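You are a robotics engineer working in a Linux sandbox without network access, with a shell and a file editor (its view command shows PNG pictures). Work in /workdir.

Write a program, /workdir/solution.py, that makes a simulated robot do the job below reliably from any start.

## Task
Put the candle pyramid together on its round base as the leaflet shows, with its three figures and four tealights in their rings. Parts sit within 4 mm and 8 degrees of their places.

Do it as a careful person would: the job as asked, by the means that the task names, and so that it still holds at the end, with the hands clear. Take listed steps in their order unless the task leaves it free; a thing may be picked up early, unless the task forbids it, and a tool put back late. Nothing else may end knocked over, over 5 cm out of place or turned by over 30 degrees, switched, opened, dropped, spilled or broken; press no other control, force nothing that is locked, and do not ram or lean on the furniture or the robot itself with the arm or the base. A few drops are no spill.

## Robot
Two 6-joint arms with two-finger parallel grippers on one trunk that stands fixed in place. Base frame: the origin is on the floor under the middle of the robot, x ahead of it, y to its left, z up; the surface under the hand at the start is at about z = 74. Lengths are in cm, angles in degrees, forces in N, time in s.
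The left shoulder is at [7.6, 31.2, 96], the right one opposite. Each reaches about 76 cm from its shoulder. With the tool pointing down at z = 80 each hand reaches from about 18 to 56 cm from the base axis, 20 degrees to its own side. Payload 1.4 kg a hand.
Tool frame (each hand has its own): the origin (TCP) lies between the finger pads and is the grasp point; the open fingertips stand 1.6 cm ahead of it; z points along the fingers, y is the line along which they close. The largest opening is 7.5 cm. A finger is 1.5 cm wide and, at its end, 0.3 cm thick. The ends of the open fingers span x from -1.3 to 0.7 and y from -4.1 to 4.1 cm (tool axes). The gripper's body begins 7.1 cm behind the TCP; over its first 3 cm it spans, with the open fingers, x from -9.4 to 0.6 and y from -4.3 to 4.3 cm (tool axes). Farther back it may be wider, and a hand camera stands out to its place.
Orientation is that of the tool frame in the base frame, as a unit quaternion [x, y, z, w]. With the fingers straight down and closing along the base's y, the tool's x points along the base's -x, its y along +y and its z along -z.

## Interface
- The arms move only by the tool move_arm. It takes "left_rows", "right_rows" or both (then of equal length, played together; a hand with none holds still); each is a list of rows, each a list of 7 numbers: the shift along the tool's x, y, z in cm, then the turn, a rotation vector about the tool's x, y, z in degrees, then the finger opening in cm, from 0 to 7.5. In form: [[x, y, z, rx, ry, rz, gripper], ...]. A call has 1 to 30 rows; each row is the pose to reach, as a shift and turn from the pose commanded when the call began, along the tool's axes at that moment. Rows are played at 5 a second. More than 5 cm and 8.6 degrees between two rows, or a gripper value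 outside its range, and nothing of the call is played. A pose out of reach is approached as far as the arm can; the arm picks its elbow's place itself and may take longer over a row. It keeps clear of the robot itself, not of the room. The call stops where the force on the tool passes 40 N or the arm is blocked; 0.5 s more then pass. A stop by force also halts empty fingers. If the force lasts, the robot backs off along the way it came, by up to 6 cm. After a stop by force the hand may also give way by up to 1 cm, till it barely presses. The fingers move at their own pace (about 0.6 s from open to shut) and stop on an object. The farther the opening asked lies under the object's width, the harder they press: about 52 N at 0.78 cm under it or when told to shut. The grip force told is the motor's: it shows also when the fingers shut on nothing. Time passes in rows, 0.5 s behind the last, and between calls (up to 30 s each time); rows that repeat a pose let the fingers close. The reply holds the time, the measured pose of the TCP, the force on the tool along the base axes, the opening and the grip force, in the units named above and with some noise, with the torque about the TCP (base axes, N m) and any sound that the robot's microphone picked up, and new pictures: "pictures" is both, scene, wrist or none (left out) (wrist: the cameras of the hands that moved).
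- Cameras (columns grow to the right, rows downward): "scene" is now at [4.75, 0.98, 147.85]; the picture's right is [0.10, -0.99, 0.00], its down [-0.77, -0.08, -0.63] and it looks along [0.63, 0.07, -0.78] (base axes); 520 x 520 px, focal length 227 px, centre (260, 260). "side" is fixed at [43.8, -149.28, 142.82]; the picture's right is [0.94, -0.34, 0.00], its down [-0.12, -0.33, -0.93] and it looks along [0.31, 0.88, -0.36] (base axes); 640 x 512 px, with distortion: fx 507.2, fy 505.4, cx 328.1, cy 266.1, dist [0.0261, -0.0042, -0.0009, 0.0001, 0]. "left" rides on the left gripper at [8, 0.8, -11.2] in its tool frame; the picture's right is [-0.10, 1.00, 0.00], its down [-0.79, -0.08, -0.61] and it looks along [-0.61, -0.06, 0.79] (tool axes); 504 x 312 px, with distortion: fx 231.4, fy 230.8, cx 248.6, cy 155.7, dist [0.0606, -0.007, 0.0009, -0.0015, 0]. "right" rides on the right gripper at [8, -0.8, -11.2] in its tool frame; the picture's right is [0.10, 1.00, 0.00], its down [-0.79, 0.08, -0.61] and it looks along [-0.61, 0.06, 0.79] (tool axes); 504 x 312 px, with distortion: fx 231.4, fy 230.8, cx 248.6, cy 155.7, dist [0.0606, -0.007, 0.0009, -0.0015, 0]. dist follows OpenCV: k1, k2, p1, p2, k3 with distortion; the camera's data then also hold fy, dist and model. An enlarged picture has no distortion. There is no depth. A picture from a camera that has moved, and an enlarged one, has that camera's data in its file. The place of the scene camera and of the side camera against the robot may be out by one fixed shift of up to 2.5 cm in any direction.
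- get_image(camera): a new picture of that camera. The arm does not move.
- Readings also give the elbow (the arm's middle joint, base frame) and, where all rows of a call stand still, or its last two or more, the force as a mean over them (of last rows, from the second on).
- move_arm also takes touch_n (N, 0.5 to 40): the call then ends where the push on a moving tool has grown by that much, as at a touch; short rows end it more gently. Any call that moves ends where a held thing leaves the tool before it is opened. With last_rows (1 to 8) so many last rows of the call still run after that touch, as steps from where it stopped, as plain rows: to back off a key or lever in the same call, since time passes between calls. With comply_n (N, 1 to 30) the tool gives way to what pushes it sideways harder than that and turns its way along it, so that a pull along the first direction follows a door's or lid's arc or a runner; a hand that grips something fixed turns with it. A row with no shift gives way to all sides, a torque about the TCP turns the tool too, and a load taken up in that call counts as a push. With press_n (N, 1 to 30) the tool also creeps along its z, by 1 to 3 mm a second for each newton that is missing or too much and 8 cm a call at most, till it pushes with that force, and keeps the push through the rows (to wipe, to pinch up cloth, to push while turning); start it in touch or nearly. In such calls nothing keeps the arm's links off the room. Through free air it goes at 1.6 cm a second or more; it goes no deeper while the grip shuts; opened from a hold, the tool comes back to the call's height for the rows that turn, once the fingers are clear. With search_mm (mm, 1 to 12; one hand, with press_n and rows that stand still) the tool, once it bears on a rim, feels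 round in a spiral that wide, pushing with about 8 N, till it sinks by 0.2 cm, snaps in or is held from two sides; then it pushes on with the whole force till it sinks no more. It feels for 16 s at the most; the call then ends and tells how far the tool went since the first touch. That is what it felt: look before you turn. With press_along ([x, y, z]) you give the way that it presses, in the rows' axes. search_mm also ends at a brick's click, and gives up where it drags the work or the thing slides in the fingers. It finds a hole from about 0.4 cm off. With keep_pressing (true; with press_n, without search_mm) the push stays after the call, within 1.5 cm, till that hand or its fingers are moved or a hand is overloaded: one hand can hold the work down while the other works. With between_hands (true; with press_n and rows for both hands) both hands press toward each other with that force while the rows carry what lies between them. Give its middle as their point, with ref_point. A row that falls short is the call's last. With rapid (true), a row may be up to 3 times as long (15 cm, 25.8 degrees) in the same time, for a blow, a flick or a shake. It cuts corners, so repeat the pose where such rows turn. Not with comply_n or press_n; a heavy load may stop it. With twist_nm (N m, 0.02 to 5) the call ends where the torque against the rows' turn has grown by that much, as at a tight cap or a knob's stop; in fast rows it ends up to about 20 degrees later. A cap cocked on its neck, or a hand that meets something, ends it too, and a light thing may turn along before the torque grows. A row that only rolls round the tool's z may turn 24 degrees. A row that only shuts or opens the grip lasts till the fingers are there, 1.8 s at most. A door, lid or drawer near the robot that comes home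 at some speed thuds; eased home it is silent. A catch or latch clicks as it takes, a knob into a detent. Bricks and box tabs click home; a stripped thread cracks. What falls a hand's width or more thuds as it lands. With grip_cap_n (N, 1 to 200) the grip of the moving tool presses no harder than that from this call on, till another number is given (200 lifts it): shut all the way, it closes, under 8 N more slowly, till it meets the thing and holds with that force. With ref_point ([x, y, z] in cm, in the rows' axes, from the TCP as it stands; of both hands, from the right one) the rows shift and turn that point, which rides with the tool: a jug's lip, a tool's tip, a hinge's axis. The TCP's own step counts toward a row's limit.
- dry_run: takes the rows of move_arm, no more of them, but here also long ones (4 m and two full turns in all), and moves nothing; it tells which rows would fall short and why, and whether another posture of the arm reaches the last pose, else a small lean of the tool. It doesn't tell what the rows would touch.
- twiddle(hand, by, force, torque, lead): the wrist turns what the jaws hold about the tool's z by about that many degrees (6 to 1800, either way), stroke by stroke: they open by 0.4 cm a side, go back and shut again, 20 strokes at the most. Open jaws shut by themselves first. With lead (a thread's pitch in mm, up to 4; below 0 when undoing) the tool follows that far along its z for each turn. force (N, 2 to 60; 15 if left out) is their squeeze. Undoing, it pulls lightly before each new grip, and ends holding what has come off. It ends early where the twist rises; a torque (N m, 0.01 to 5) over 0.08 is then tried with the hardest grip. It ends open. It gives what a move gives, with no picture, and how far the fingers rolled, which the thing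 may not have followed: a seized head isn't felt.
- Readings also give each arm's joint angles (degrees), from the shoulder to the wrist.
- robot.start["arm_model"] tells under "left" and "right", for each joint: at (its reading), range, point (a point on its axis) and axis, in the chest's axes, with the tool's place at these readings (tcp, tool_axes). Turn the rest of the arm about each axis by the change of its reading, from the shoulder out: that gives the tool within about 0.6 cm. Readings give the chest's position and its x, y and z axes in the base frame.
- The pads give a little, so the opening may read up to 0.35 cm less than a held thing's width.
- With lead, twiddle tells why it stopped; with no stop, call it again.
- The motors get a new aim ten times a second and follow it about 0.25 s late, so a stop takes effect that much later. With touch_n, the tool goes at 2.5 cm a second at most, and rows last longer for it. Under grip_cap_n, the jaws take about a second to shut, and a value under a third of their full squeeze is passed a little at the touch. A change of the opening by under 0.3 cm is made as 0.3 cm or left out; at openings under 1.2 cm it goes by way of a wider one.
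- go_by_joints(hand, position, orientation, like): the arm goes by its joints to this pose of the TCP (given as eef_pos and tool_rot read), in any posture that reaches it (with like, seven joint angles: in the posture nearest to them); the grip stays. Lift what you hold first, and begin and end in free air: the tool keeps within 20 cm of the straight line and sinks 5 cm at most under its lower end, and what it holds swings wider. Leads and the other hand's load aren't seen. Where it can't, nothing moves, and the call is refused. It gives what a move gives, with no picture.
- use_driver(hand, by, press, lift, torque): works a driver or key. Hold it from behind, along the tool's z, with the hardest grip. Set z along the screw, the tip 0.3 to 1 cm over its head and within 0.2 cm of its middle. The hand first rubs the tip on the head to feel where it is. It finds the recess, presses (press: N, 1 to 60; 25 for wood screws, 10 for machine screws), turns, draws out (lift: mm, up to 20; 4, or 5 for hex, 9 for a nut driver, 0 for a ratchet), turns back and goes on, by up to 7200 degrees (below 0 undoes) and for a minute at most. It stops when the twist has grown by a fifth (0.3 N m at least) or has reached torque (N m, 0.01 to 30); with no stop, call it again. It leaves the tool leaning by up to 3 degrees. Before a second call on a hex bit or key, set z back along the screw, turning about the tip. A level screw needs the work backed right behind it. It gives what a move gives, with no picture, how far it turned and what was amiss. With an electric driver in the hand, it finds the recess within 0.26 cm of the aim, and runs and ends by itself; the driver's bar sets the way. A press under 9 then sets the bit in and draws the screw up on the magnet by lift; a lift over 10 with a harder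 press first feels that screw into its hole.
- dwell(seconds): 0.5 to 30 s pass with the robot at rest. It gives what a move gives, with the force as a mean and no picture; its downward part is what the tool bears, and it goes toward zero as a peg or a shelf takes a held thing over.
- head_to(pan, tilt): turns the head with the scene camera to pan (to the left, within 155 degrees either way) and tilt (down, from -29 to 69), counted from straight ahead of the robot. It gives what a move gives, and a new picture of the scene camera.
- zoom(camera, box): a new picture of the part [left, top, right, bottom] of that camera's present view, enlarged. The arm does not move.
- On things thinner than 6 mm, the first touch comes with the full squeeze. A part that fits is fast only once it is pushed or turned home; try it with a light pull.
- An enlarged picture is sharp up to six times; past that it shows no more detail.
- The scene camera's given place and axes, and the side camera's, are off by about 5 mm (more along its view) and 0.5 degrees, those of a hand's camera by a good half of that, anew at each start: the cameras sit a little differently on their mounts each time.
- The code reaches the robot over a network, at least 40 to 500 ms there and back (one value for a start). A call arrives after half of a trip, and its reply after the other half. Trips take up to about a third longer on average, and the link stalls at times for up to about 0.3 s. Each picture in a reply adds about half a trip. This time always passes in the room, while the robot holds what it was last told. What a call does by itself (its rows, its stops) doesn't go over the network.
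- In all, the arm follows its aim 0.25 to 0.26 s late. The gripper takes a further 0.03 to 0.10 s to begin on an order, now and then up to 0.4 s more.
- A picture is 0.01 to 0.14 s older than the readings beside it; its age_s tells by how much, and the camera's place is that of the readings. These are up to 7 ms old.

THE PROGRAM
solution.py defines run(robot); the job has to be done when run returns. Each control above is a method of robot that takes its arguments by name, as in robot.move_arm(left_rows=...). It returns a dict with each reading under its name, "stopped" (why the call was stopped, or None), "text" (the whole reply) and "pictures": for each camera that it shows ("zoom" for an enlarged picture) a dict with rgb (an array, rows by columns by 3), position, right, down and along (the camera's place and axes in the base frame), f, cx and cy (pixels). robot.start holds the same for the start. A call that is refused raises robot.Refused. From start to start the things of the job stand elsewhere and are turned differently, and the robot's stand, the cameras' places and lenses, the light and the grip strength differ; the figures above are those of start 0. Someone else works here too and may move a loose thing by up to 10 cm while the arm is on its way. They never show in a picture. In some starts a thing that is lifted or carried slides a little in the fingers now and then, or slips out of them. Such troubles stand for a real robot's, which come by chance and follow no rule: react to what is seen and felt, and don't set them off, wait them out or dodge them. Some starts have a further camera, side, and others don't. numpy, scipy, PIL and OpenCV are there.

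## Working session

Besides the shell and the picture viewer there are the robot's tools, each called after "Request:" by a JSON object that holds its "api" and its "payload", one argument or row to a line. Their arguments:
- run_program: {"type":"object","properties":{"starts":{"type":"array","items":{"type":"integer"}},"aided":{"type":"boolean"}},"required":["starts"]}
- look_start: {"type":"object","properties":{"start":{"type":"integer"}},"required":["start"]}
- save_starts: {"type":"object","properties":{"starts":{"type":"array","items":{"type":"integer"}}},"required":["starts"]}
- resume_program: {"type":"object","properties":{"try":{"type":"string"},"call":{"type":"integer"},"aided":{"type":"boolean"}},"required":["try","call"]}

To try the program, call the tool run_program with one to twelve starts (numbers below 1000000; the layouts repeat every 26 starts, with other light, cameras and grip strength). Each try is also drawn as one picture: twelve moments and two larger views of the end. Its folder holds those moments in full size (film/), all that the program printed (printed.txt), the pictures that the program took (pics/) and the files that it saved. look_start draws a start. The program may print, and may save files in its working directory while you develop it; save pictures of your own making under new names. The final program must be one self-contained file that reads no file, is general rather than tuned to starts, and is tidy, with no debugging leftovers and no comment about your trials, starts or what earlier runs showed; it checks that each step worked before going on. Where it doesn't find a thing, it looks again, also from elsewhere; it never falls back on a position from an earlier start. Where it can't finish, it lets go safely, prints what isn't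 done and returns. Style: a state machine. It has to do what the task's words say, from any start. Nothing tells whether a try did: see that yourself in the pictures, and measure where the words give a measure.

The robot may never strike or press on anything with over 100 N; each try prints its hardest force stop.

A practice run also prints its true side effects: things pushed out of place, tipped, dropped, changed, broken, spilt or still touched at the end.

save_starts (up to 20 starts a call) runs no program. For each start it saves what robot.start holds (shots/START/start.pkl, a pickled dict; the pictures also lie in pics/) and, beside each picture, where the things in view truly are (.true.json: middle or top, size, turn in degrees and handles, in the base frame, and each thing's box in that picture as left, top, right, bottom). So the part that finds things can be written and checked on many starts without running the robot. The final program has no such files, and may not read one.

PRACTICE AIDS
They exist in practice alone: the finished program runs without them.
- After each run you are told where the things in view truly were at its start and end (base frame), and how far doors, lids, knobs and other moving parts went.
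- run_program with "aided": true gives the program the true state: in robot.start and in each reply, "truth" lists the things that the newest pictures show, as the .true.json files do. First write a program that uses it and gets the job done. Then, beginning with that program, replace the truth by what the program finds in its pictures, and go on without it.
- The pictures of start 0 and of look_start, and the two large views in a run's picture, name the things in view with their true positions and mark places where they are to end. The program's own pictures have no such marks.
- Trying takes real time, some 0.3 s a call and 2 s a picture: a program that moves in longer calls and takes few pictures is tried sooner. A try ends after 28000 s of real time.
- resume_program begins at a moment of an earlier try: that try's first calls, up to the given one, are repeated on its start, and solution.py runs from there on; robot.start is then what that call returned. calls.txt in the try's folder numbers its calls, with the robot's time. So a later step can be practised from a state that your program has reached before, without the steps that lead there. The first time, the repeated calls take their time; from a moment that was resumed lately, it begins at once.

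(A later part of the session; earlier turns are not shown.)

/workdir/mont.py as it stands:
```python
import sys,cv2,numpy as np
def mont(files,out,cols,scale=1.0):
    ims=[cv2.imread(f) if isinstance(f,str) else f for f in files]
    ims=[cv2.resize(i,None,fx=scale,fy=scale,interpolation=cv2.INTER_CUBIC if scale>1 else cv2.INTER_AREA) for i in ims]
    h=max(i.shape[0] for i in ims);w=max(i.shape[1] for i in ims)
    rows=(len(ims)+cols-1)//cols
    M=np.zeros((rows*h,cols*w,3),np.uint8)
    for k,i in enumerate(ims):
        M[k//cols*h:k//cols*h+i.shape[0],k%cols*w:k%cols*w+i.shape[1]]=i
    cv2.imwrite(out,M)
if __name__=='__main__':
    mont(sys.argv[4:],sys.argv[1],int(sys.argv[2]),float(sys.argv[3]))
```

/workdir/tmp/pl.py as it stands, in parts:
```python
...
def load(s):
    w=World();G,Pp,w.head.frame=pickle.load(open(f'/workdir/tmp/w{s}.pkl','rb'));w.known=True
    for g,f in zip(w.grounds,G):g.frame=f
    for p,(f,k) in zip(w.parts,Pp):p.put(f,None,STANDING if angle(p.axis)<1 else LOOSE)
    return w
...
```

Request:
{"api": "run_program", "payload": {
  "starts": [0,54,56,61]
}}

```text
start 0: the program ran to its end; ended at 843 s after 483 calls; force stops 0; side effects: none; picture: runs/015_start0/film.png
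truly, at the start (base frame, cm): round pyramid base middle [51.5, 7.0, 75.5], turned -90.0 degrees; pyramid spindle middle [60.0, 24.0, 81.7], turned -90.0 degrees; turned pyramid pillar middle [54.0, 24.0, 79.9], turned -90.0 degrees; turned pyramid pillar middle [48.0, 24.0, 79.9], turned -90.0 degrees; red cross beam middle [66.3, 32.0, 76.2], turned -90.0 degrees; white pyramid turntable middle [55.7, 36.5, 76.7], turned -90.0 degrees; turned snowman figure middle [43.3, 34.5, 77.6], turned -90.0 degrees; turned fir figure middle [35.5, 39.4, 76.6], turned -69.0 degrees; turned fir figure middle [43.3, 29.0, 77.6], turned -90.0 degrees; wooden fan wheel middle [61.5, -25.6, 77.6], turned -56.0 degrees; red pyramid tealight middle [43.0, -10.8, 75.8], turned -90.0 degrees; red pyramid tealight middle [44.0, -20.0, 75.8], turned -2.0 degrees; red pyramid tealight middle [46.3, -32.2, 74.8], turned -39.0 degrees; red pyramid tealight middle [53.7, -10.5, 75.8], turned -90.0 degrees; fan wheel board middle [54.5, -18.0, 75.2], turned -90.0 degrees; pillar board middle [54.5, 32.0, 75.2], turned -90.0 degrees
truly, at the end (base frame, cm): round pyramid base middle [51.5, 7.0, 75.5], turned -90.0 degrees; pyramid spindle middle [51.5, 7.0, 82.5], turned -112.0 degrees; turned pyramid pillar middle [51.5, -0.6, 80.7], turned -105.0 degrees; turned pyramid pillar middle [51.5, 14.6, 80.7], turned -97.0 degrees; red cross beam middle [51.5, 7.0, 84.9], turned -90.0 degrees; white pyramid turntable middle [51.5, 7.0, 79.3], turned -86.0 degrees; turned snowman figure middle [48.1, 6.7, 80.9], turned -95.0 degrees; turned fir figure middle [53.1, 10.1, 80.9], turned 167.0 degrees; turned fir figure middle [53.4, 4.1, 80.9], turned -73.0 degrees; wooden fan wheel middle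 [51.5, 7.0, 90.0], turned -44.0 degrees; red pyramid tealight middle [57.4, 12.8, 76.6], turned -60.0 degrees; red pyramid tealight middle [45.7, 12.9, 76.6], turned 29.0 degrees; red pyramid tealight middle [45.7, 1.2, 76.6], turned -2.0 degrees; red pyramid tealight middle [57.3, 1.3, 76.6], turned -83.0 degrees
85] tilt [-0.3  1.1  0.2]
[455] 1238s cpu 107 POST_WATCHER 
    [457] look L 0.09/0.1 ba 73 br 87 sp 78 pi 89 cr 88 FAN  0.82(0.16) te 87 sn 74 fi 66
[457] 1247s cpu 108 LINE_UP 
    [460] settle x3 miss [-0.08  0.   -0.11] lag [-0.04 -0.07  0.04 -0.19  0.33  0.11]
    [462] look L 0.05/0.2 R 0.11/0.1 br 84 br 89 SPIN 0.76(0.01) tu 76 pi 83 cr 86 FAN  0.82(0.12) sn 79 fi 48
        part-seat [-0.12  0.08  2.02] tilt [-0.3  0.5 -0.3]
    [467] settle x5 miss [0.   0.02 0.13] lag [-0.07 -0.27 -0.23 -0.37  0.72  0.19]
    [469] look L 0.01/0.1 R 0.03/0.1 br 84 br 89 SPIN 0.79(0.01) pi 85 cr 87 FAN  0.83(0.00) sn 79 fi 54
        part-seat [0.01 0.03 2.22] tilt [-0.2  0.2 -0.4]
[469] 1277s cpu 109 LOWER 
    [473] look L 0.02/0.0 R 0.03/0.1 br 84 br 88 SPIN 0.93(0.01) tu 83 pi 86 cr 84 FAN  0.79(0.06) sn 76 fi 63
        part-seat [-0.01  0.09 -0.08] tilt [ 0.4 -0.7 -0.3]
[473] 1288s cpu 110 RELEASE 
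    [477] look L 0.03/0.0 R 0.02/0.2 br 89 br 87 SPIN 0.80(0.00) pi 85 cr 83 FAN  0.89(0.16) sn 75 fi 61
        part-seat [-0.01  0.01 -0.09] tilt [-0.3 -0.1 -0.5]
[477] 1296s cpu 110 CHOOSE 
[477] 1296s cpu 110 SURVEY 
    base [49.48  5.54 74.02] spin* turn* pill* pill* cros* fan * teal* teal* teal* teal* snow* fir* fir*
                                                                                                                                                                                                                                                                                                                                                                                                                                                                                                                                                                                                                                                                                                                                                                                                                                                                                                                                                                                                                                                                                                                                                                                                                                                
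END calls 483 pictures 172 time 1316 cpu 112 troubles 0 open 0

start 54: the program ran to its end; ended at 491 s after 266 calls; force stops 0; side effects: cp figure is still touched; picture: runs/015_start54/film.png
truly, at the start (base frame, cm): round pyramid base middle [51.5, 12.0, 75.5], turned -90.0 degrees; pyramid spindle middle [60.0, 29.0, 81.7], turned -90.0 degrees; turned pyramid pillar middle [54.0, 29.0, 79.9], turned -90.0 degrees; turned pyramid pillar middle [48.0, 29.0, 79.9], turned -90.0 degrees; red cross beam middle [66.3, 37.0, 76.2], turned -90.0 degrees; white pyramid turntable middle [55.7, 41.5, 76.7], turned -90.0 degrees; turned snowman figure middle [50.4, 33.1, 77.6], turned -1.0 degrees; turned fir figure middle [47.0, 49.3, 76.6], turned 2.0 degrees; turned fir figure middle [47.6, 43.1, 77.6], turned 98.0 degrees; wooden fan wheel middle [59.7, -14.5, 77.6], turned -90.0 degrees; red pyramid tealight middle [43.0, -5.8, 75.8], turned -90.0 degrees; red pyramid tealight middle [43.0, -13.0, 75.8], turned -90.0 degrees; red pyramid tealight middle [38.7, -20.5, 75.4], turned 32.0 degrees; red pyramid tealight middle [50.0, -5.8, 75.8], turned -90.0 degrees; pillar board middle [54.5, 37.0, 75.2], turned -90.0 degrees; advent wreath base middle [48.5, 53.0, 56.8], turned -90.0 degrees
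truly, at the end (base frame, cm): round pyramid base middle [51.5, 12.0, 75.5], turned -90.0 degrees; pyramid spindle middle [51.5, 12.0, 82.5], turned -113.0 degrees; turned pyramid pillar middle [54.0, 29.0, 79.9], turned -90.0 degrees; turned pyramid pillar middle [48.0, 29.0, 79.9], turned -90.0 degrees; red cross beam middle [66.3, 37.0, 76.2], turned -90.0 degrees; white pyramid turntable middle [51.6, 12.0, 79.3], turned -90.0 degrees; turned snowman figure middle [50.4, 33.1, 77.6], turned -1.0 degrees; turned fir figure middle [47.0, 49.3, 76.6], turned 2.0 degrees; turned fir figure middle [51.3, -1.3, 104.1], turned 77.0 degrees; wooden fan wheel middle [59.7, -14.5, 77.6], turned -90.0 degrees; red pyramid tealight middle [57.3, 17.7, 76.6], turned -61.0 degrees; red pyramid tealight middle [45.7, 17.8, 76.6], turned -53.0 degrees; red pyramid tealight middle [45.7, 6.2, 76.6], turned 38.0 degrees; red pyramid tealight middle [57.4, 6.2, 76.6], turned -76.0 degrees; fan wheel board middle [54.5, -13.0, 75.2], turned -90.0 degrees; candle pyramid leaflet middle [82.4, 11.2, 87.3], turned -94.0 degrees
was stopped: out of reach.
[262] 734s cpu 76 SURVEY 
   TEXT right hand out of reach, approached as far as the arm can: row 1 (row 1: the arm can't take that pose from this posture; short by 0.8 cm and 0.0 degrees)
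Trouble: the right arm was stopped: out of reach.
[263] 739s cpu 78 SURVEY 
   TEXT right hand out of reach, approached as far as the arm can: row 1 (row 1: the arm can't take that pose from this posture; short by 1.4 cm and 0.0 degrees)
Trouble: the right arm was stopped: out of reach.
[264] 744s cpu 79 PUT_ASIDE 
   TEXT right hand out of reach, approached as far as the arm can: row 1 (row 1: the arm can't take that pose from this posture; short by 0.7 cm and 0.0 degrees)
Trouble: the right arm was stopped: out of reach.
   TEXT right hand out of reach, approached as far as the arm can: row 1 (row 1: the arm can't take that pose from this posture; short by 1.3 cm and 0.0 degrees)
Trouble: the right arm was stopped: out of reach.
Not done: a fir is not in its place.
Not done: a fir is not in its place.
Not done: a snowman is not in its place.
Not done: a pillar is not in its place.
Not done: a pillar is not in its place.
Not done: a cross beam is not in its place.
Not done: a fan wheel is not in its place.
                                                                                                                                                                                                                                                                                                                                                                                                                                                                                                                                                                                                                                                                                                                                                                                                                                                                                                                                                                                                                                                                                                                                                                                                                                                
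END calls 266 pictures 84 time 752 cpu 81 troubles 17 open 7

start 56: the program ran to its end; ended at 786 s after 473 calls; force stops 0; side effects: none; picture: runs/015_start56/film.png
truly, at the start (base frame, cm): round pyramid base middle [51.5, -3.0, 75.5], turned -90.0 degrees; pyramid spindle middle [59.5, 12.4, 81.7], turned -92.0 degrees; turned pyramid pillar middle [53.5, 12.5, 79.9], turned -92.0 degrees; turned pyramid pillar middle [47.5, 12.7, 79.9], turned -92.0 degrees; red cross beam middle [66.0, 20.2, 76.2], turned -92.0 degrees; white pyramid turntable middle [55.5, 25.0, 76.7], turned -92.0 degrees; turned snowman figure middle [43.5, 21.8, 77.6], turned -32.0 degrees; turned fir figure middle [33.4, 22.7, 76.6], turned 107.0 degrees; turned fir figure middle [45.5, 17.6, 77.6], turned 179.0 degrees; wooden fan wheel middle [59.7, -29.5, 77.6], turned -90.0 degrees; red pyramid tealight middle [43.0, -20.8, 75.8], turned -90.0 degrees; red pyramid tealight middle [43.0, -28.0, 75.8], turned -90.0 degrees; red pyramid tealight middle [39.3, -37.9, 75.5], turned -178.0 degrees; red pyramid tealight middle [50.0, -20.8, 75.8], turned -90.0 degrees; fan wheel board middle [54.5, -28.0, 75.2], turned -90.0 degrees; pillar board middle [54.2, 20.5, 75.2], turned -92.0 degrees
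truly, at the end (base frame, cm): round pyramid base middle [51.5, -3.0, 75.5], turned -90.0 degrees; pyramid spindle middle [51.5, -3.0, 82.5], turned -113.0 degrees; turned pyramid pillar middle [51.5, 4.6, 80.7], turned -98.0 degrees; turned pyramid pillar middle [51.5, -10.6, 80.7], turned -121.0 degrees; red cross beam middle [51.6, -3.0, 84.9], turned -90.0 degrees; white pyramid turntable middle [51.6, -3.0, 79.3], turned -95.0 degrees; turned snowman figure middle [48.1, -2.7, 80.9], turned -21.0 degrees; turned fir figure middle [53.0, -6.1, 80.9], turned 116.0 degrees; turned fir figure middle [53.6, -0.1, 80.9], turned 70.0 degrees; wooden fan wheel middle [51.5, -3.1, 90.0], turned -45.0 degrees; red pyramid tealight middle [57.3, 2.8, 76.6], turned -68.0 degrees; red pyramid tealight middle [57.3, -8.9, 76.6], turned -75.0 degrees; red pyramid tealight middle [45.7, -8.8, 76.6], turned -156.0 degrees; red pyramid tealight middle [45.7, 2.8, 76.6], turned -60.0 degrees
.5]
[448] 1214s cpu 97 LOWER 
    [452] look L 0.07/0.1 R 0.06/0.2 br 89 br 87 SPIN 0.78(0.02) tu 92 pi 87 cr 87 FAN  0.83(0.01) sn 79 fi 61
        part-seat [ 0.18  0.21 -0.04] tilt [ 0.5 -1.5 -0. ]
[452] 1222s cpu 98 BACK_OFF 
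    [455] look L 0.04/0.0 R 0.16/0.1 br 88 br 82 SPIN 0.80(0.01) tu 83 pi 85 cr 84 FAN  0.82(0.01) sn 79
        part-seat [0.27 0.11 3.62] tilt [-0.5  0.6 -0.2]
[455] 1229s cpu 99 LINE_UP 
    [457] settle x2 miss [-0.04 -0.06  0.01] lag [-0.09 -0.14 -0.43  0.05  0.68  0.3 ]
    [459] look L 0.02/0.1 R 0.10/0.1 br 85 br 89 SPIN 0.80(0.01) tu 93 pi 84 cr 83 FAN  0.82(0.01) sn 81 fi 52
        part-seat [ 0.01 -0.09  2.05] tilt [-1.2  0.9  0.1]
[459] 1238s cpu 99 LOWER 
    [463] look L 0.01/0.0 R 0.01/0.1 br 85 br 86 SPIN 0.80(0.03) tu 84 pi 83 cr 85 FAN  0.81(0.00) te 87 sn 79 fi 63
        part-seat [-0.02  0.   -0.06] tilt [-0.4 -0.3  0.2]
[463] 1248s cpu 100 RELEASE 
    [467] look L 0.03/0.0 R 0.04/0.2 br 89 br 86 SPIN 0.80(0.02) pi 87 cr 83 FAN  0.88(0.03) sn 77 fi 66
        part-seat [ 0.03 -0.05 -0.06] tilt [-0.2 -0.1 -0.3]
[467] 1255s cpu 101 CHOOSE 
[467] 1255s cpu 101 SURVEY 
    base [49.82 -1.97 74.03] spin* turn* pill* pill* cros* fan * teal* teal* teal* teal* snow* fir* fir*
                                                                                                                                                                                                                                                                                                                                                                                                                                                                                                                                                                                                                                                                                                                                                                                                                                                                                                                                                                                                                                                                                                                                                                                                                                                
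END calls 473 pictures 171 time 1273 cpu 103 troubles 0 open 0

start 61: the program ran to its end; ended at 702 s after 358 calls; force stops 0; side effects: none; picture: runs/015_start61/film.png
truly, at the start (base frame, cm): round pyramid base middle [53.7, 7.6, 75.5], turned -90.0 degrees; pyramid spindle middle [60.0, 24.0, 81.7], turned -90.0 degrees; turned pyramid pillar middle [54.0, 24.0, 79.9], turned -90.0 degrees; turned pyramid pillar middle [48.0, 24.0, 79.9], turned -90.0 degrees; red cross beam middle [66.3, 32.0, 76.2], turned -90.0 degrees; white pyramid turntable middle [55.7, 36.5, 76.7], turned -90.0 degrees; turned snowman figure middle [43.6, 29.9, 77.6], turned -75.0 degrees; turned fir figure middle [49.4, 46.1, 76.6], turned 118.0 degrees; turned fir figure middle [44.4, 25.4, 77.6], turned 25.0 degrees; wooden fan wheel middle [59.7, -19.5, 77.6], turned -90.0 degrees; red pyramid tealight middle [43.0, -10.8, 75.8], turned -90.0 degrees; red pyramid tealight middle [43.0, -18.0, 75.8], turned -90.0 degrees; red pyramid tealight middle [42.0, -32.2, 74.8], turned -22.0 degrees; red pyramid tealight middle [50.0, -10.8, 75.8], turned -90.0 degrees; fan wheel board middle [54.5, -18.0, 75.2], turned -90.0 degrees; pillar board middle [54.5, 32.0, 75.2], turned -90.0 degrees
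truly, at the end (base frame, cm): round pyramid base middle [53.7, 7.6, 75.5], turned -90.0 degrees; pyramid spindle middle [53.7, 7.7, 82.5], turned -112.0 degrees; turned pyramid pillar middle [54.0, 24.0, 79.9], turned -90.0 degrees; turned pyramid pillar middle [48.0, 24.0, 79.9], turned -90.0 degrees; red cross beam middle [66.3, 32.0, 76.2], turned -90.0 degrees; white pyramid turntable middle [53.7, 7.7, 79.3], turned -93.0 degrees; turned snowman figure middle [43.6, 29.9, 77.6], turned -75.0 degrees; turned fir figure middle [55.6, 10.6, 80.9], turned 65.0 degrees; turned fir figure middle [55.4, 4.6, 80.9], turned 61.0 degrees; wooden fan wheel middle [59.7, -19.5, 77.6], turned -90.0 degrees; red pyramid tealight middle [59.6, 13.4, 76.6], turned -61.0 degrees; red pyramid tealight middle [47.9, 13.5, 76.6], turned -68.0 degrees; red pyramid tealight middle [47.9, 2.0, 76.6], turned 52.0 degrees; red pyramid tealight middle [59.5, 1.8, 76.6], turned -76.0 degrees
 turn* pill(55,23,t0) pill(49,23,t0) cros(67,31,t0) fan (61,-20,t0) teal* teal* teal* teal* snow(45,29,t0) fir(59,10,t0) fir*
[346] 1055s cpu 166 CHOOSE 
Trouble: no hand can bring a fir to its place.
[346] 1064s cpu 174 SURVEY 
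    base [54.94  7.02 74.01] spin* turn* pill(55,23,t0) pill(49,23,t0) cros(67,31,t0) fan (61,-20,t0) teal* teal* teal* teal* snow(45,29,t0) fir(59,10,t0) fir*
[350] 1077s cpu 175 CHOOSE 
Trouble: no hand can bring a fir to its place.
[350] 1086s cpu 184 SURVEY 
    base [54.93  7.02 74.01] spin* turn* pill(55,23,t0) pill(49,23,t0) cros(67,31,t0) fan (61,-20,t0) teal* teal* teal* teal* snow(45,29,t0) fir(59,10,t0) fir*
[354] 1099s cpu 185 CHOOSE 
Trouble: no hand can bring a fir to its place.
[354] 1108s cpu 194 SURVEY 
    base [54.94  7.02 74.01] spin* turn* pill(55,23,t0) pill(49,23,t0) cros(67,31,t0) fan (61,-20,t0) teal* teal* teal* teal* snow(45,29,t0) fir(59,10,t0) fir*
[358] 1121s cpu 195 CHOOSE 
Trouble: no hand can bring a fir to its place.
Not done: a fir is not in its place.
Not done: a snowman is not in its place.
Not done: a pillar is not in its place.
Not done: a pillar is not in its place.
Not done: a cross beam is not in its place.
Not done: a fan wheel is not in its place.
                                                                                                                                                                                                                                                                                                                                                                                                                                                                                                                                                                                                                                                                                                                                                                                                                                                                                                                                                                                                                                                                                                                                                                                                                                                
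END calls 358 pictures 161 time 1130 cpu 203 troubles 15 open 6
```

```bash
cd /workdir; for s in 0 56 54 61; do echo == $s; grep -v "^ *$" runs/015_start$s/printed.txt | cut -c1-190 | grep -n "APPROACH\|Trouble\|BACK_OFF\|wiggle\|STOPPED\|TEXT" | head -24; done
```

```text
== 0
9:[16] 78s cpu 31 APPROACH tealight at [ 41.13 -12.38  75.  ] tilt 0 left hold -45/30 
31:[44] 150s cpu 37 APPROACH tealight at [ 51.74 -12.04  75.  ] tilt 0 right hold 22/38 
53:[71] 207s cpu 42 APPROACH tealight at [ 42.18 -21.62  75.  ] tilt 0 right hold 15/30 
78:[102] 273s cpu 46 APPROACH tealight at [ 44.41 -33.81  74.  ] tilt 0 right hold 7/20 
97:    [132] wiggle at height 0.53 [0.17 0.13 0.53]
105:[139] 359s cpu 50 APPROACH spindle at [58.01 22.76 75.11] tilt 0 left hold -7/35 
130:[172] 442s cpu 54 APPROACH turntable at [53.63 35.08 75.  ] tilt 0 left hold -7/45 
155:[209] 549s cpu 65 APPROACH fir at [41.25 27.56 75.  ] tilt 0 right hold 60/56 
180:[243] 648s cpu 69 APPROACH fir at [33.41 37.95 74.  ] tilt 0 left hold 75/50 
205:[287] 775s cpu 75 APPROACH snowman at [41.24 33.06 75.  ] tilt 0 left hold 8/39 
230:[323] 877s cpu 84 APPROACH pillar at [51.91 22.67 75.11] tilt 0 left hold -7/25 
249:    [352] wiggle at height 0.88 [ 0.09 -0.01  0.88]
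257:[359] 991s cpu 91 APPROACH pillar at [45.86 22.69 75.11] tilt 0 left hold -8/25 
285:[397] 1093s cpu 98 APPROACH cross beam at [64.25 30.77 75.8 ] tilt 0 left hold -90/0 
318:[442] 1206s cpu 105 APPROACH fan wheel at [ 59.65 -27.13  75.  ] tilt 0 right hold 26/38 
== 56
9:[16] 64s cpu 21 APPROACH tealight at [ 41.45 -19.69  75.  ] tilt 0 right hold 15/38 
28:    [42] wiggle at height 0.44 [0.09 0.08 0.44]
36:[49] 140s cpu 29 APPROACH tealight at [ 41.48 -26.93  75.  ] tilt 0 right hold 7/20 
58:[76] 204s cpu 35 APPROACH tealight at [ 48.41 -19.69  75.  ] tilt 0 right hold 15/20 
83:[105] 267s cpu 40 APPROACH tealight at [ 38.11 -36.66  74.92] tilt 29 right hold 1/39 
86:[108] 280s cpu 41 APPROACH tealight at [ 38.31 -36.8   74.56] tilt 23 right hold 7/33 
108:[131] 327s cpu 45 APPROACH spindle at [57.79 13.59 75.11] tilt 0 left hold -17/35 
130:[160] 397s cpu 48 APPROACH turntable at [53.87 26.21 75.  ] tilt 0 left hold -9/45 
152:[192] 484s cpu 53 APPROACH fir at [31.74 23.9  74.  ] tilt 0 right hold 67/45 
177:[228] 582s cpu 58 APPROACH fir at [43.9 18.9 75. ] tilt 0 left hold 8/50 
202:[268] 694s cpu 63 APPROACH snowman at [41.91 23.04 75.  ] tilt 0 left hold -15/39 
230:[319] 839s cpu 74 APPROACH pillar at [45.72 13.8  75.11] tilt 0 right hold 51/35 
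252:[346] 925s cpu 80 APPROACH pillar at [51.74 13.75 75.11] tilt 0 left hold -24/25 
274:[374] 1006s cpu 86 APPROACH cross beam at [64.27 21.42 75.81] tilt 0 left hold -91/-0 
296:    [411] wiggle at height 2.64 [ 0.15 -0.08  2.64]
312:[429] 1161s cpu 94 APPROACH fan wheel at [ 58.14 -28.37  75.  ] tilt 0 right hold -7/30 
330:[452] 1222s cpu 98 BACK_OFF 
== 54
9:[16] 70s cpu 23 APPROACH tealight at [43.88 -8.45 75.  ] tilt 0 left hold -45/20 
31:[41] 130s cpu 29 APPROACH tealight at [50.82 -8.54 75.  ] tilt 0 left hold -45/30 
50:    [77] wiggle at height 0.40 [0.12 0.01 0.4 ]
58:[84] 231s cpu 35 APPROACH tealight at [ 43.79 -15.65  75.  ] tilt 0 left hold -53/30 
83:[122] 321s cpu 39 APPROACH tealight at [ 39.62 -23.06  74.62] tilt 19 left hold -36/45 
105:[154] 395s cpu 43 APPROACH spindle at [61.22 26.32 75.11] tilt 0 left hold -1/35 
130:[182] 466s cpu 47 APPROACH turntable at [57.08 38.81 75.  ] tilt 0 left hold -8/45 
155:[219] 569s cpu 51 APPROACH fir at [49.01 40.56 75.  ] tilt 0 left hold 15/25 
165:[237] 622s cpu 54 APPROACH fir at [38.06  3.96 74.  ] tilt 0 right hold 53/45 
174:   TEXT right hand out of reach, approached as far as the arm can: row 5 (row 5: the arm is stretched; short by 0.9 cm and 2.0 degrees)
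175:Trouble: the right arm was stopped: out of reach.
177:   TEXT right hand out of reach, approached as far as the arm can: row 6 (row 6: the arm can't take that pose from this posture; short by 3.1 cm and 0.0 degrees)
178:Trouble: the right arm was stopped: out of reach.
180:   TEXT right hand out of reach, approached as far as the arm can: row 1 (row 1: the arm can't take that pose from this posture; short by 1.0 cm and 0.0 degrees)
181:Trouble: the right arm was stopped: out of reach.
183:   TEXT right hand out of reach, approached as far as the arm can: row 5 (row 5: the arm can't take that pose from this posture; short by 1.0 cm and 0.0 degrees)
184:Trouble: the right arm was stopped: out of reach.
186:   TEXT right hand out of reach, approached as far as the arm can: row 1 (row 1: the arm can't take that pose from this posture; short by 0.8 cm and 0.0 degrees)
187:Trouble: the right arm was stopped: out of reach.
189:   TEXT right hand out of reach, approached as far as the arm can: row 1 (row 1: the arm can't take that pose from this posture; short by 1.0 cm and 0.0 degrees)
190:Trouble: the right arm was stopped: out of reach.
192:   TEXT right hand out of reach, approached as far as the arm can: row 1 (row 1: the arm can't take that pose from this posture; short by 0.9 cm and 0.0 degrees)
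193:Trouble: the right arm was stopped: out of reach.
195:   TEXT right hand out of reach, approached as far as the arm can: row 1 (row 1: the arm can't take that pose from this posture; short by 0.7 cm and 0.0 degrees)
== 61
9:[16] 76s cpu 30 APPROACH tealight at [ 44.25 -11.57  75.  ] tilt 0 left hold -45/30 
34:[51] 164s cpu 37 APPROACH tealight at [ 51.21 -11.56  75.  ] tilt 0 left hold -45/38 
50:    [73] wiggle at height 0.38 [ 0.06 -0.05  0.38]
58:[80] 234s cpu 42 APPROACH tealight at [ 44.25 -18.79  75.  ] tilt 0 right hold 22/30 
80:[111] 306s cpu 47 APPROACH tealight at [ 43.19 -32.98  74.  ] tilt 0 right hold -38/20 
105:[146] 385s cpu 51 APPROACH spindle at [61.21 23.42 75.11] tilt 0 left hold -8/35 
130:[180] 474s cpu 55 APPROACH turntable at [56.9  35.85 75.  ] tilt 0 left hold -8/45 
152:    [213] wiggle at height 3.87 [0.02 0.02 3.87]
160:[222] 592s cpu 60 APPROACH fir at [45.61 24.77 75.  ] tilt 0 right hold 38/50 
185:[262] 702s cpu 65 APPROACH fir at [50.62 45.47 74.  ] tilt 0 left hold 7/50 
208:Trouble: something on the table has been moved.
212:[303] 818s cpu 72 APPROACH fir at [56.85 10.12 78.33] tilt 1 left hold -30/63 
214:Trouble: the fir is not where it was.
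218:Trouble: no hand can bring a fir to its place.
222:Trouble: no hand can bring a fir to its place.
226:Trouble: no hand can bring a fir to its place.
230:Trouble: no hand can bring a fir to its place.
234:Trouble: no hand can bring a fir to its place.
238:Trouble: no hand can bring a fir to its place.
242:Trouble: no hand can bring a fir to its place.
246:Trouble: no hand can bring a fir to its place.
250:Trouble: no hand can bring a fir to its place.
254:Trouble: no hand can bring a fir to its place.
258:Trouble: no hand can bring a fir to its place.
```

View /workdir/runs/015_start54/film.png

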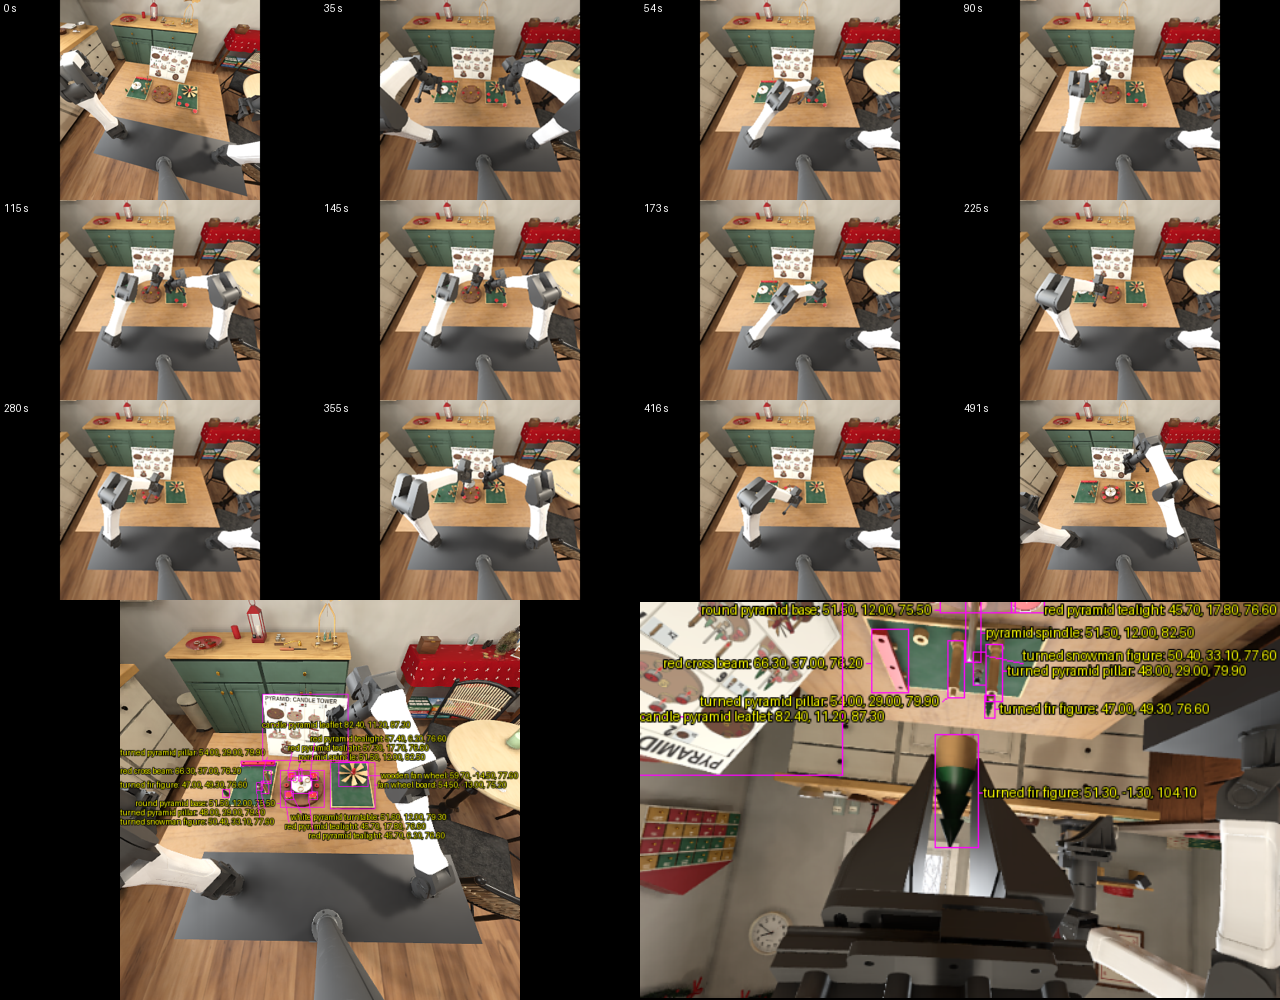

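```bash
cd /workdir && grep -v "^ *$" runs/015_start54/printed.txt | cut -c1-190 | sed -n '155,179p'; sed -n '243,252p' runs/015_start54/calls.txt | cut -c1-300; grep -v "^ *$" runs/015_start61/printed.txt | cut -c1-190 | sed -n '198,217p'; python mont.py tmp/o.png 1 1.1 $(ls runs/015_start61/m029[0-9].jpg | tail -2) runs/015_start61/m030*.jpg
```

```text
[219] 569s cpu 51 APPROACH fir at [49.01 40.56 75.  ] tilt 0 left hold 15/25 
    [222] look L 0.02/0.3 br 93 pi 78 pi 87 sn 84 fi 84 FIR 0.80(0.07)
[222] 583s cpu 52 GRASP 
    [225] settle x2 miss [ 0.11 -0.02  0.1 ] lag [ 0.16  0.04  0.3   0.43 -0.11  0.2 ]
    [226] look L 0.01/0.2 br 92 pi 90 sn 85 fi 78 FIR 0.73(0.01)
    [230] settle x4 miss [ 0.11 -0.01  0.15] lag [ 0.15  0.07  0.42  0.28 -0.28  0.27]
[232] 602s cpu 53 CARRY gap 1.91 force 32
[232] 602s cpu 53 PUT_ASIDE 
    [234] look L 0.15/0.3 ba 71 br 84 sp 70 tu 92 te 92 te 90 FIR 0.75(0.09)
[237] 621s cpu 53 CHOOSE 
[237] 622s cpu 54 APPROACH fir at [38.06  3.96 74.  ] tilt 0 right hold 53/45 
    [240] look R 0.16/0.8 ba 73 br 71 sp 90 tu 90 te 53 te 92 FIR 0.90(0.16)
[240] 639s cpu 55 GRASP 
    [242] settle x1 miss [-0.18 -0.1   0.14] lag [-0.15 -0.08  0.1  -0.23  0.26  0.18]
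    [243] look R 0.16/0.1 ba 69 sp 5 tu 76 te 39 te 87 FIR 0.57(0.19)
    [245] settle x2 miss [-0.07 -0.05  0.07] lag [-0.1  -0.03  0.22  0.02 -0.05  0.25]
[247] 653s cpu 56 CARRY gap 1.91 force 32
    [249] look R 1.07/1.7 ba 48 br 81 sp 77 TURN 0.75(0.04) te 51 te 55 FIR 0.54(0.07)
        part-seat [-1.45 -0.71 10.4 ] tilt [ -0.3   1.1 -14.9]
   TEXT right hand out of reach, approached as far as the arm can: row 5 (row 5: the arm is stretched; short by 0.9 cm and 2.0 degrees)
Trouble: the right arm was stopped: out of reach.
[250] 663s cpu 56 SURVEY 
   TEXT right hand out of reach, approached as far as the arm can: row 6 (row 6: the arm can't take that pose from this posture; short by 3.1 cm and 0.0 degrees)
Trouble: the right arm was stopped: out of reach.
[251] 671s cpu 58 SURVEY 
243 437.1 s get_image
244 439.1 s move_arm
245 441.0 s move_arm
246 442.2 s move_arm
247 444.2 s move_arm
248 448.1 s move_arm
249 448.2 s get_image
250 450.0 s move_arm
251 453.7 s move_arm
252 456.0 s move_arm
    [286] look L 0.16/0.3 R 0.11/0.0 sp 90 TURN 0.92(0.03) te 88 te 70 FIR 0.69(0.11) fi 35
        part-seat [-0.07 -0.14  0.84] tilt [ 0.6  0.2 -0.2]
    [288] settle x2 miss [ 0.   -0.   -0.01] lag [-0.07 -0.16  0.3   0.12 -0.06  0.11]
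    [290] look L 0.06/0.0 R 0.02/0.0 sp 90 TURN 0.91(0.00) te 89 te 71 FIR 0.72(0.04) fi 42
        part-seat [ 0.01 -0.06  0.93] tilt [-0.3 -0.5  0.2]
[290] 785s cpu 68 LOWER 
    [293] look L 0.03/0.2 R 0.05/0.1 ba 88 br 93 sp 90 TURN 0.91(0.05) te 87 FIR 0.58(0.05)
        part-seat [-0.03  0.06  0.16] tilt [ 3.9 -4.2  2.1]
[293] 791s cpu 69 RELEASE 
        part-seat [-0.48  0.32  0.23] tilt [ 1.7 -4.8 10.7]
Trouble: something on the table has been moved.
[297] 799s cpu 69 SURVEY 
    base [54.94  7.05 74.01] spin* turn* pill(55,23,t0) pill(49,23,t0) cros(67,31,t0) fan (61,-20,t0) teal* teal* teal* teal* snow(45,29,t0) fir(57,10,t1) fir*
[303] 818s cpu 72 CHOOSE 
[303] 818s cpu 72 APPROACH fir at [56.85 10.12 78.33] tilt 1 left hold -30/63 
    [305] look L 0.30/0.3 sp 60
Trouble: the fir is not where it was.
[305] 828s cpu 73 SURVEY 
    base [54.93  7.03 74.01] spin* turn* pill(55,23,t0) pill(49,23,t0) cros(67,31,t0) fan (61,-20,t0) teal* teal* teal* teal* snow(45,29,t0) fir(59,10,t0) fir*
[310] 841s cpu 75 CHOOSE 
```

View /workdir/tmp/o.png

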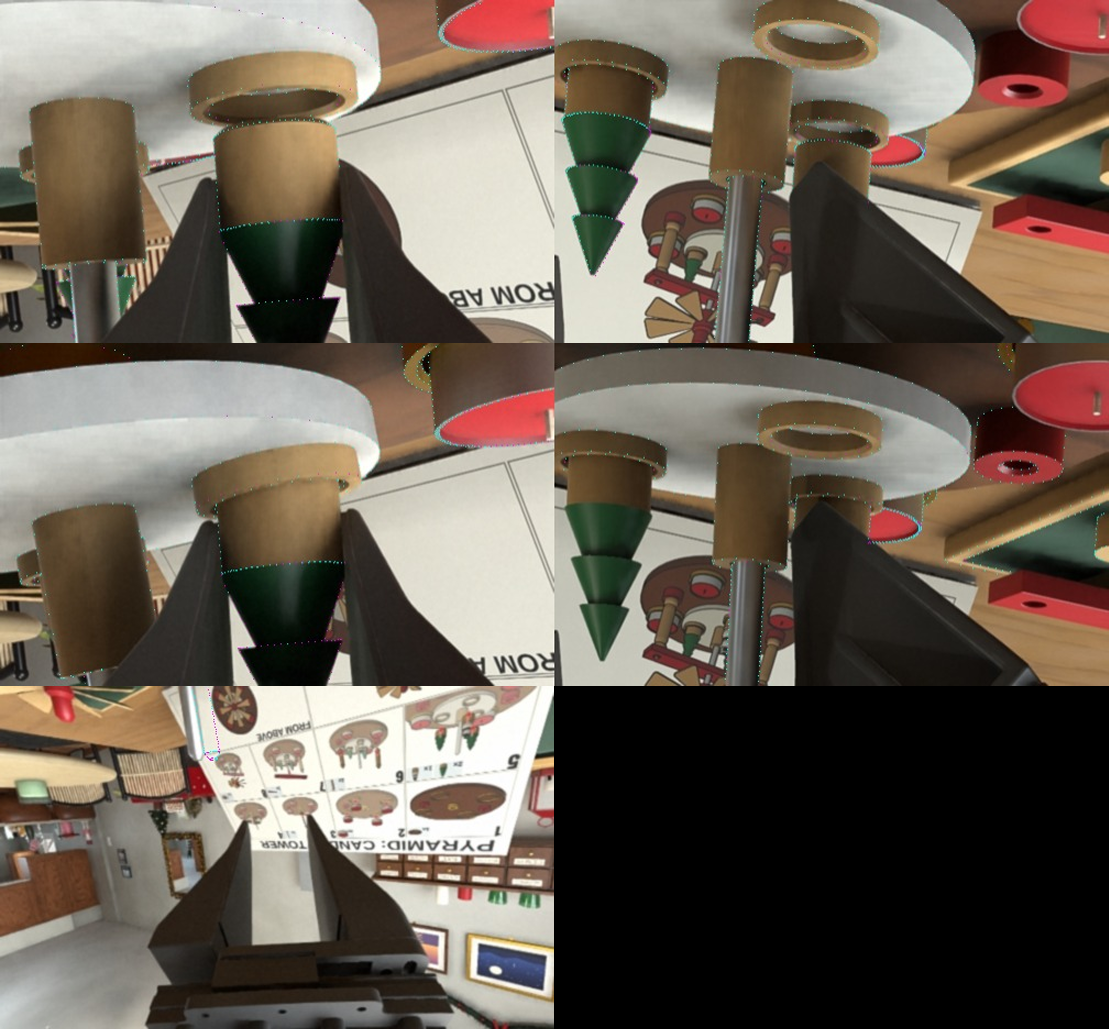

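```bash
cd /workdir && python mont.py tmp/o.png 2 1.25 runs/015_start54/m0234.jpg runs/015_start54/m0240.jpg runs/015_start54/m0243.jpg runs/015_start54/m0249.jpg; grep -v "^ *$" runs/015_start54/printed.txt | cut -c1-150 | grep " look R" | head -12; python - <<'E'
import pickle
s=pickle.load(open('/workdir/shots/3/start.pkl','rb'))
print([ (j['range']) for j in s['arm_model']['right']['joints']] if 'joints' in s['arm_model']['right'] else s['arm_model']['right'])
print(list(s))
E
```

```text
    [16] look R 3.17/3.4 ba 63 br 87 br 83
    [30] look R 0.69/1.0 ba 62 br 72 TEAL 0.66(0.05)
    [56] look R 0.12/0.2 ba 56 br 75 br 97 fa 82 TEAL 0.65(0.11)
    [99] look R 0.09/0.1 ba 63 br 71 TEAL 0.70(0.08) te 83
    [140] look R 0.10/0.2 ba 63 br 66 br 97 fa 92 TEAL 0.64(0.07)
    [168] look R 0.15/0.2 ba 63 br 71 SPIN 0.79(0.12) te 62 te 44
    [198] look R 0.13/0.4 ba 54 br 75 sp 71 TURN 0.78(0.53) te 61 te 46
    [240] look R 0.16/0.8 ba 73 br 71 sp 90 tu 90 te 53 te 92 FIR 0.90(0.16)
    [243] look R 0.16/0.1 ba 69 sp 5 tu 76 te 39 te 87 FIR 0.57(0.19)
    [249] look R 1.07/1.7 ba 48 br 81 sp 77 TURN 0.75(0.04) te 51 te 55 FIR 0.54(0.07)
{'at': [26.89, 8.84, 0.0, 90.63, 80.3, 89.62, 26.97], 'range': [[-148.0, 173.0], [-88.0, 118.0], [0.0, 0.0], [2.0, 175.0], [-88.0, 88.0], [2.0, 178.0], [-118.0, 118.0]], 'point': [[6.0, -30.0, -4.09], [7.78, -29.09, 0.0], [7.78, -29.09, 0.0], [11.4, -27.26, 26.09], [33.83, -15.88, 27.97], [37.38, -14.08, 20.59], [33.86, -15.84, 17.04]], 'axis': [[0.0, 0.0, 1.0], [-0.4523, 0.8919, 0.0], [0.0, 0.0, 0.0], [-0.4523, 0.8919, 0.0], [-0.4523, 0.8919, 0.0], [-0.8919, -0.4523, -0.004], [0.0006, 0.0078, -1.0]], 'slides': [False, False, False, False, False, False, False], 'tcp': [29.47, -15.73, 3.94], 'tool_axes': [[-1.0, 0.0013, -0.0006], [0.0013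, 1.0, 0.0078], [0.0006, 0.0078, -1.0]]}
['stopped', 'text', 'clock', 'left_eef_pos', 'left_tool_rot', 'left_force', 'left_ft_torque', 'left_finger_gap', 'left_grasp_force', 'left_joint angles', 'left_elbow', 'right_eef_pos', 'right_tool_rot', 'right_force', 'right_ft_torque', 'right_finger_gap', 'right_grasp_force', 'right_joint angles', 'right_elbow', 'chest position', 'chest axes', 'head pan, tilt', 'pictures', 'arm_model']
```

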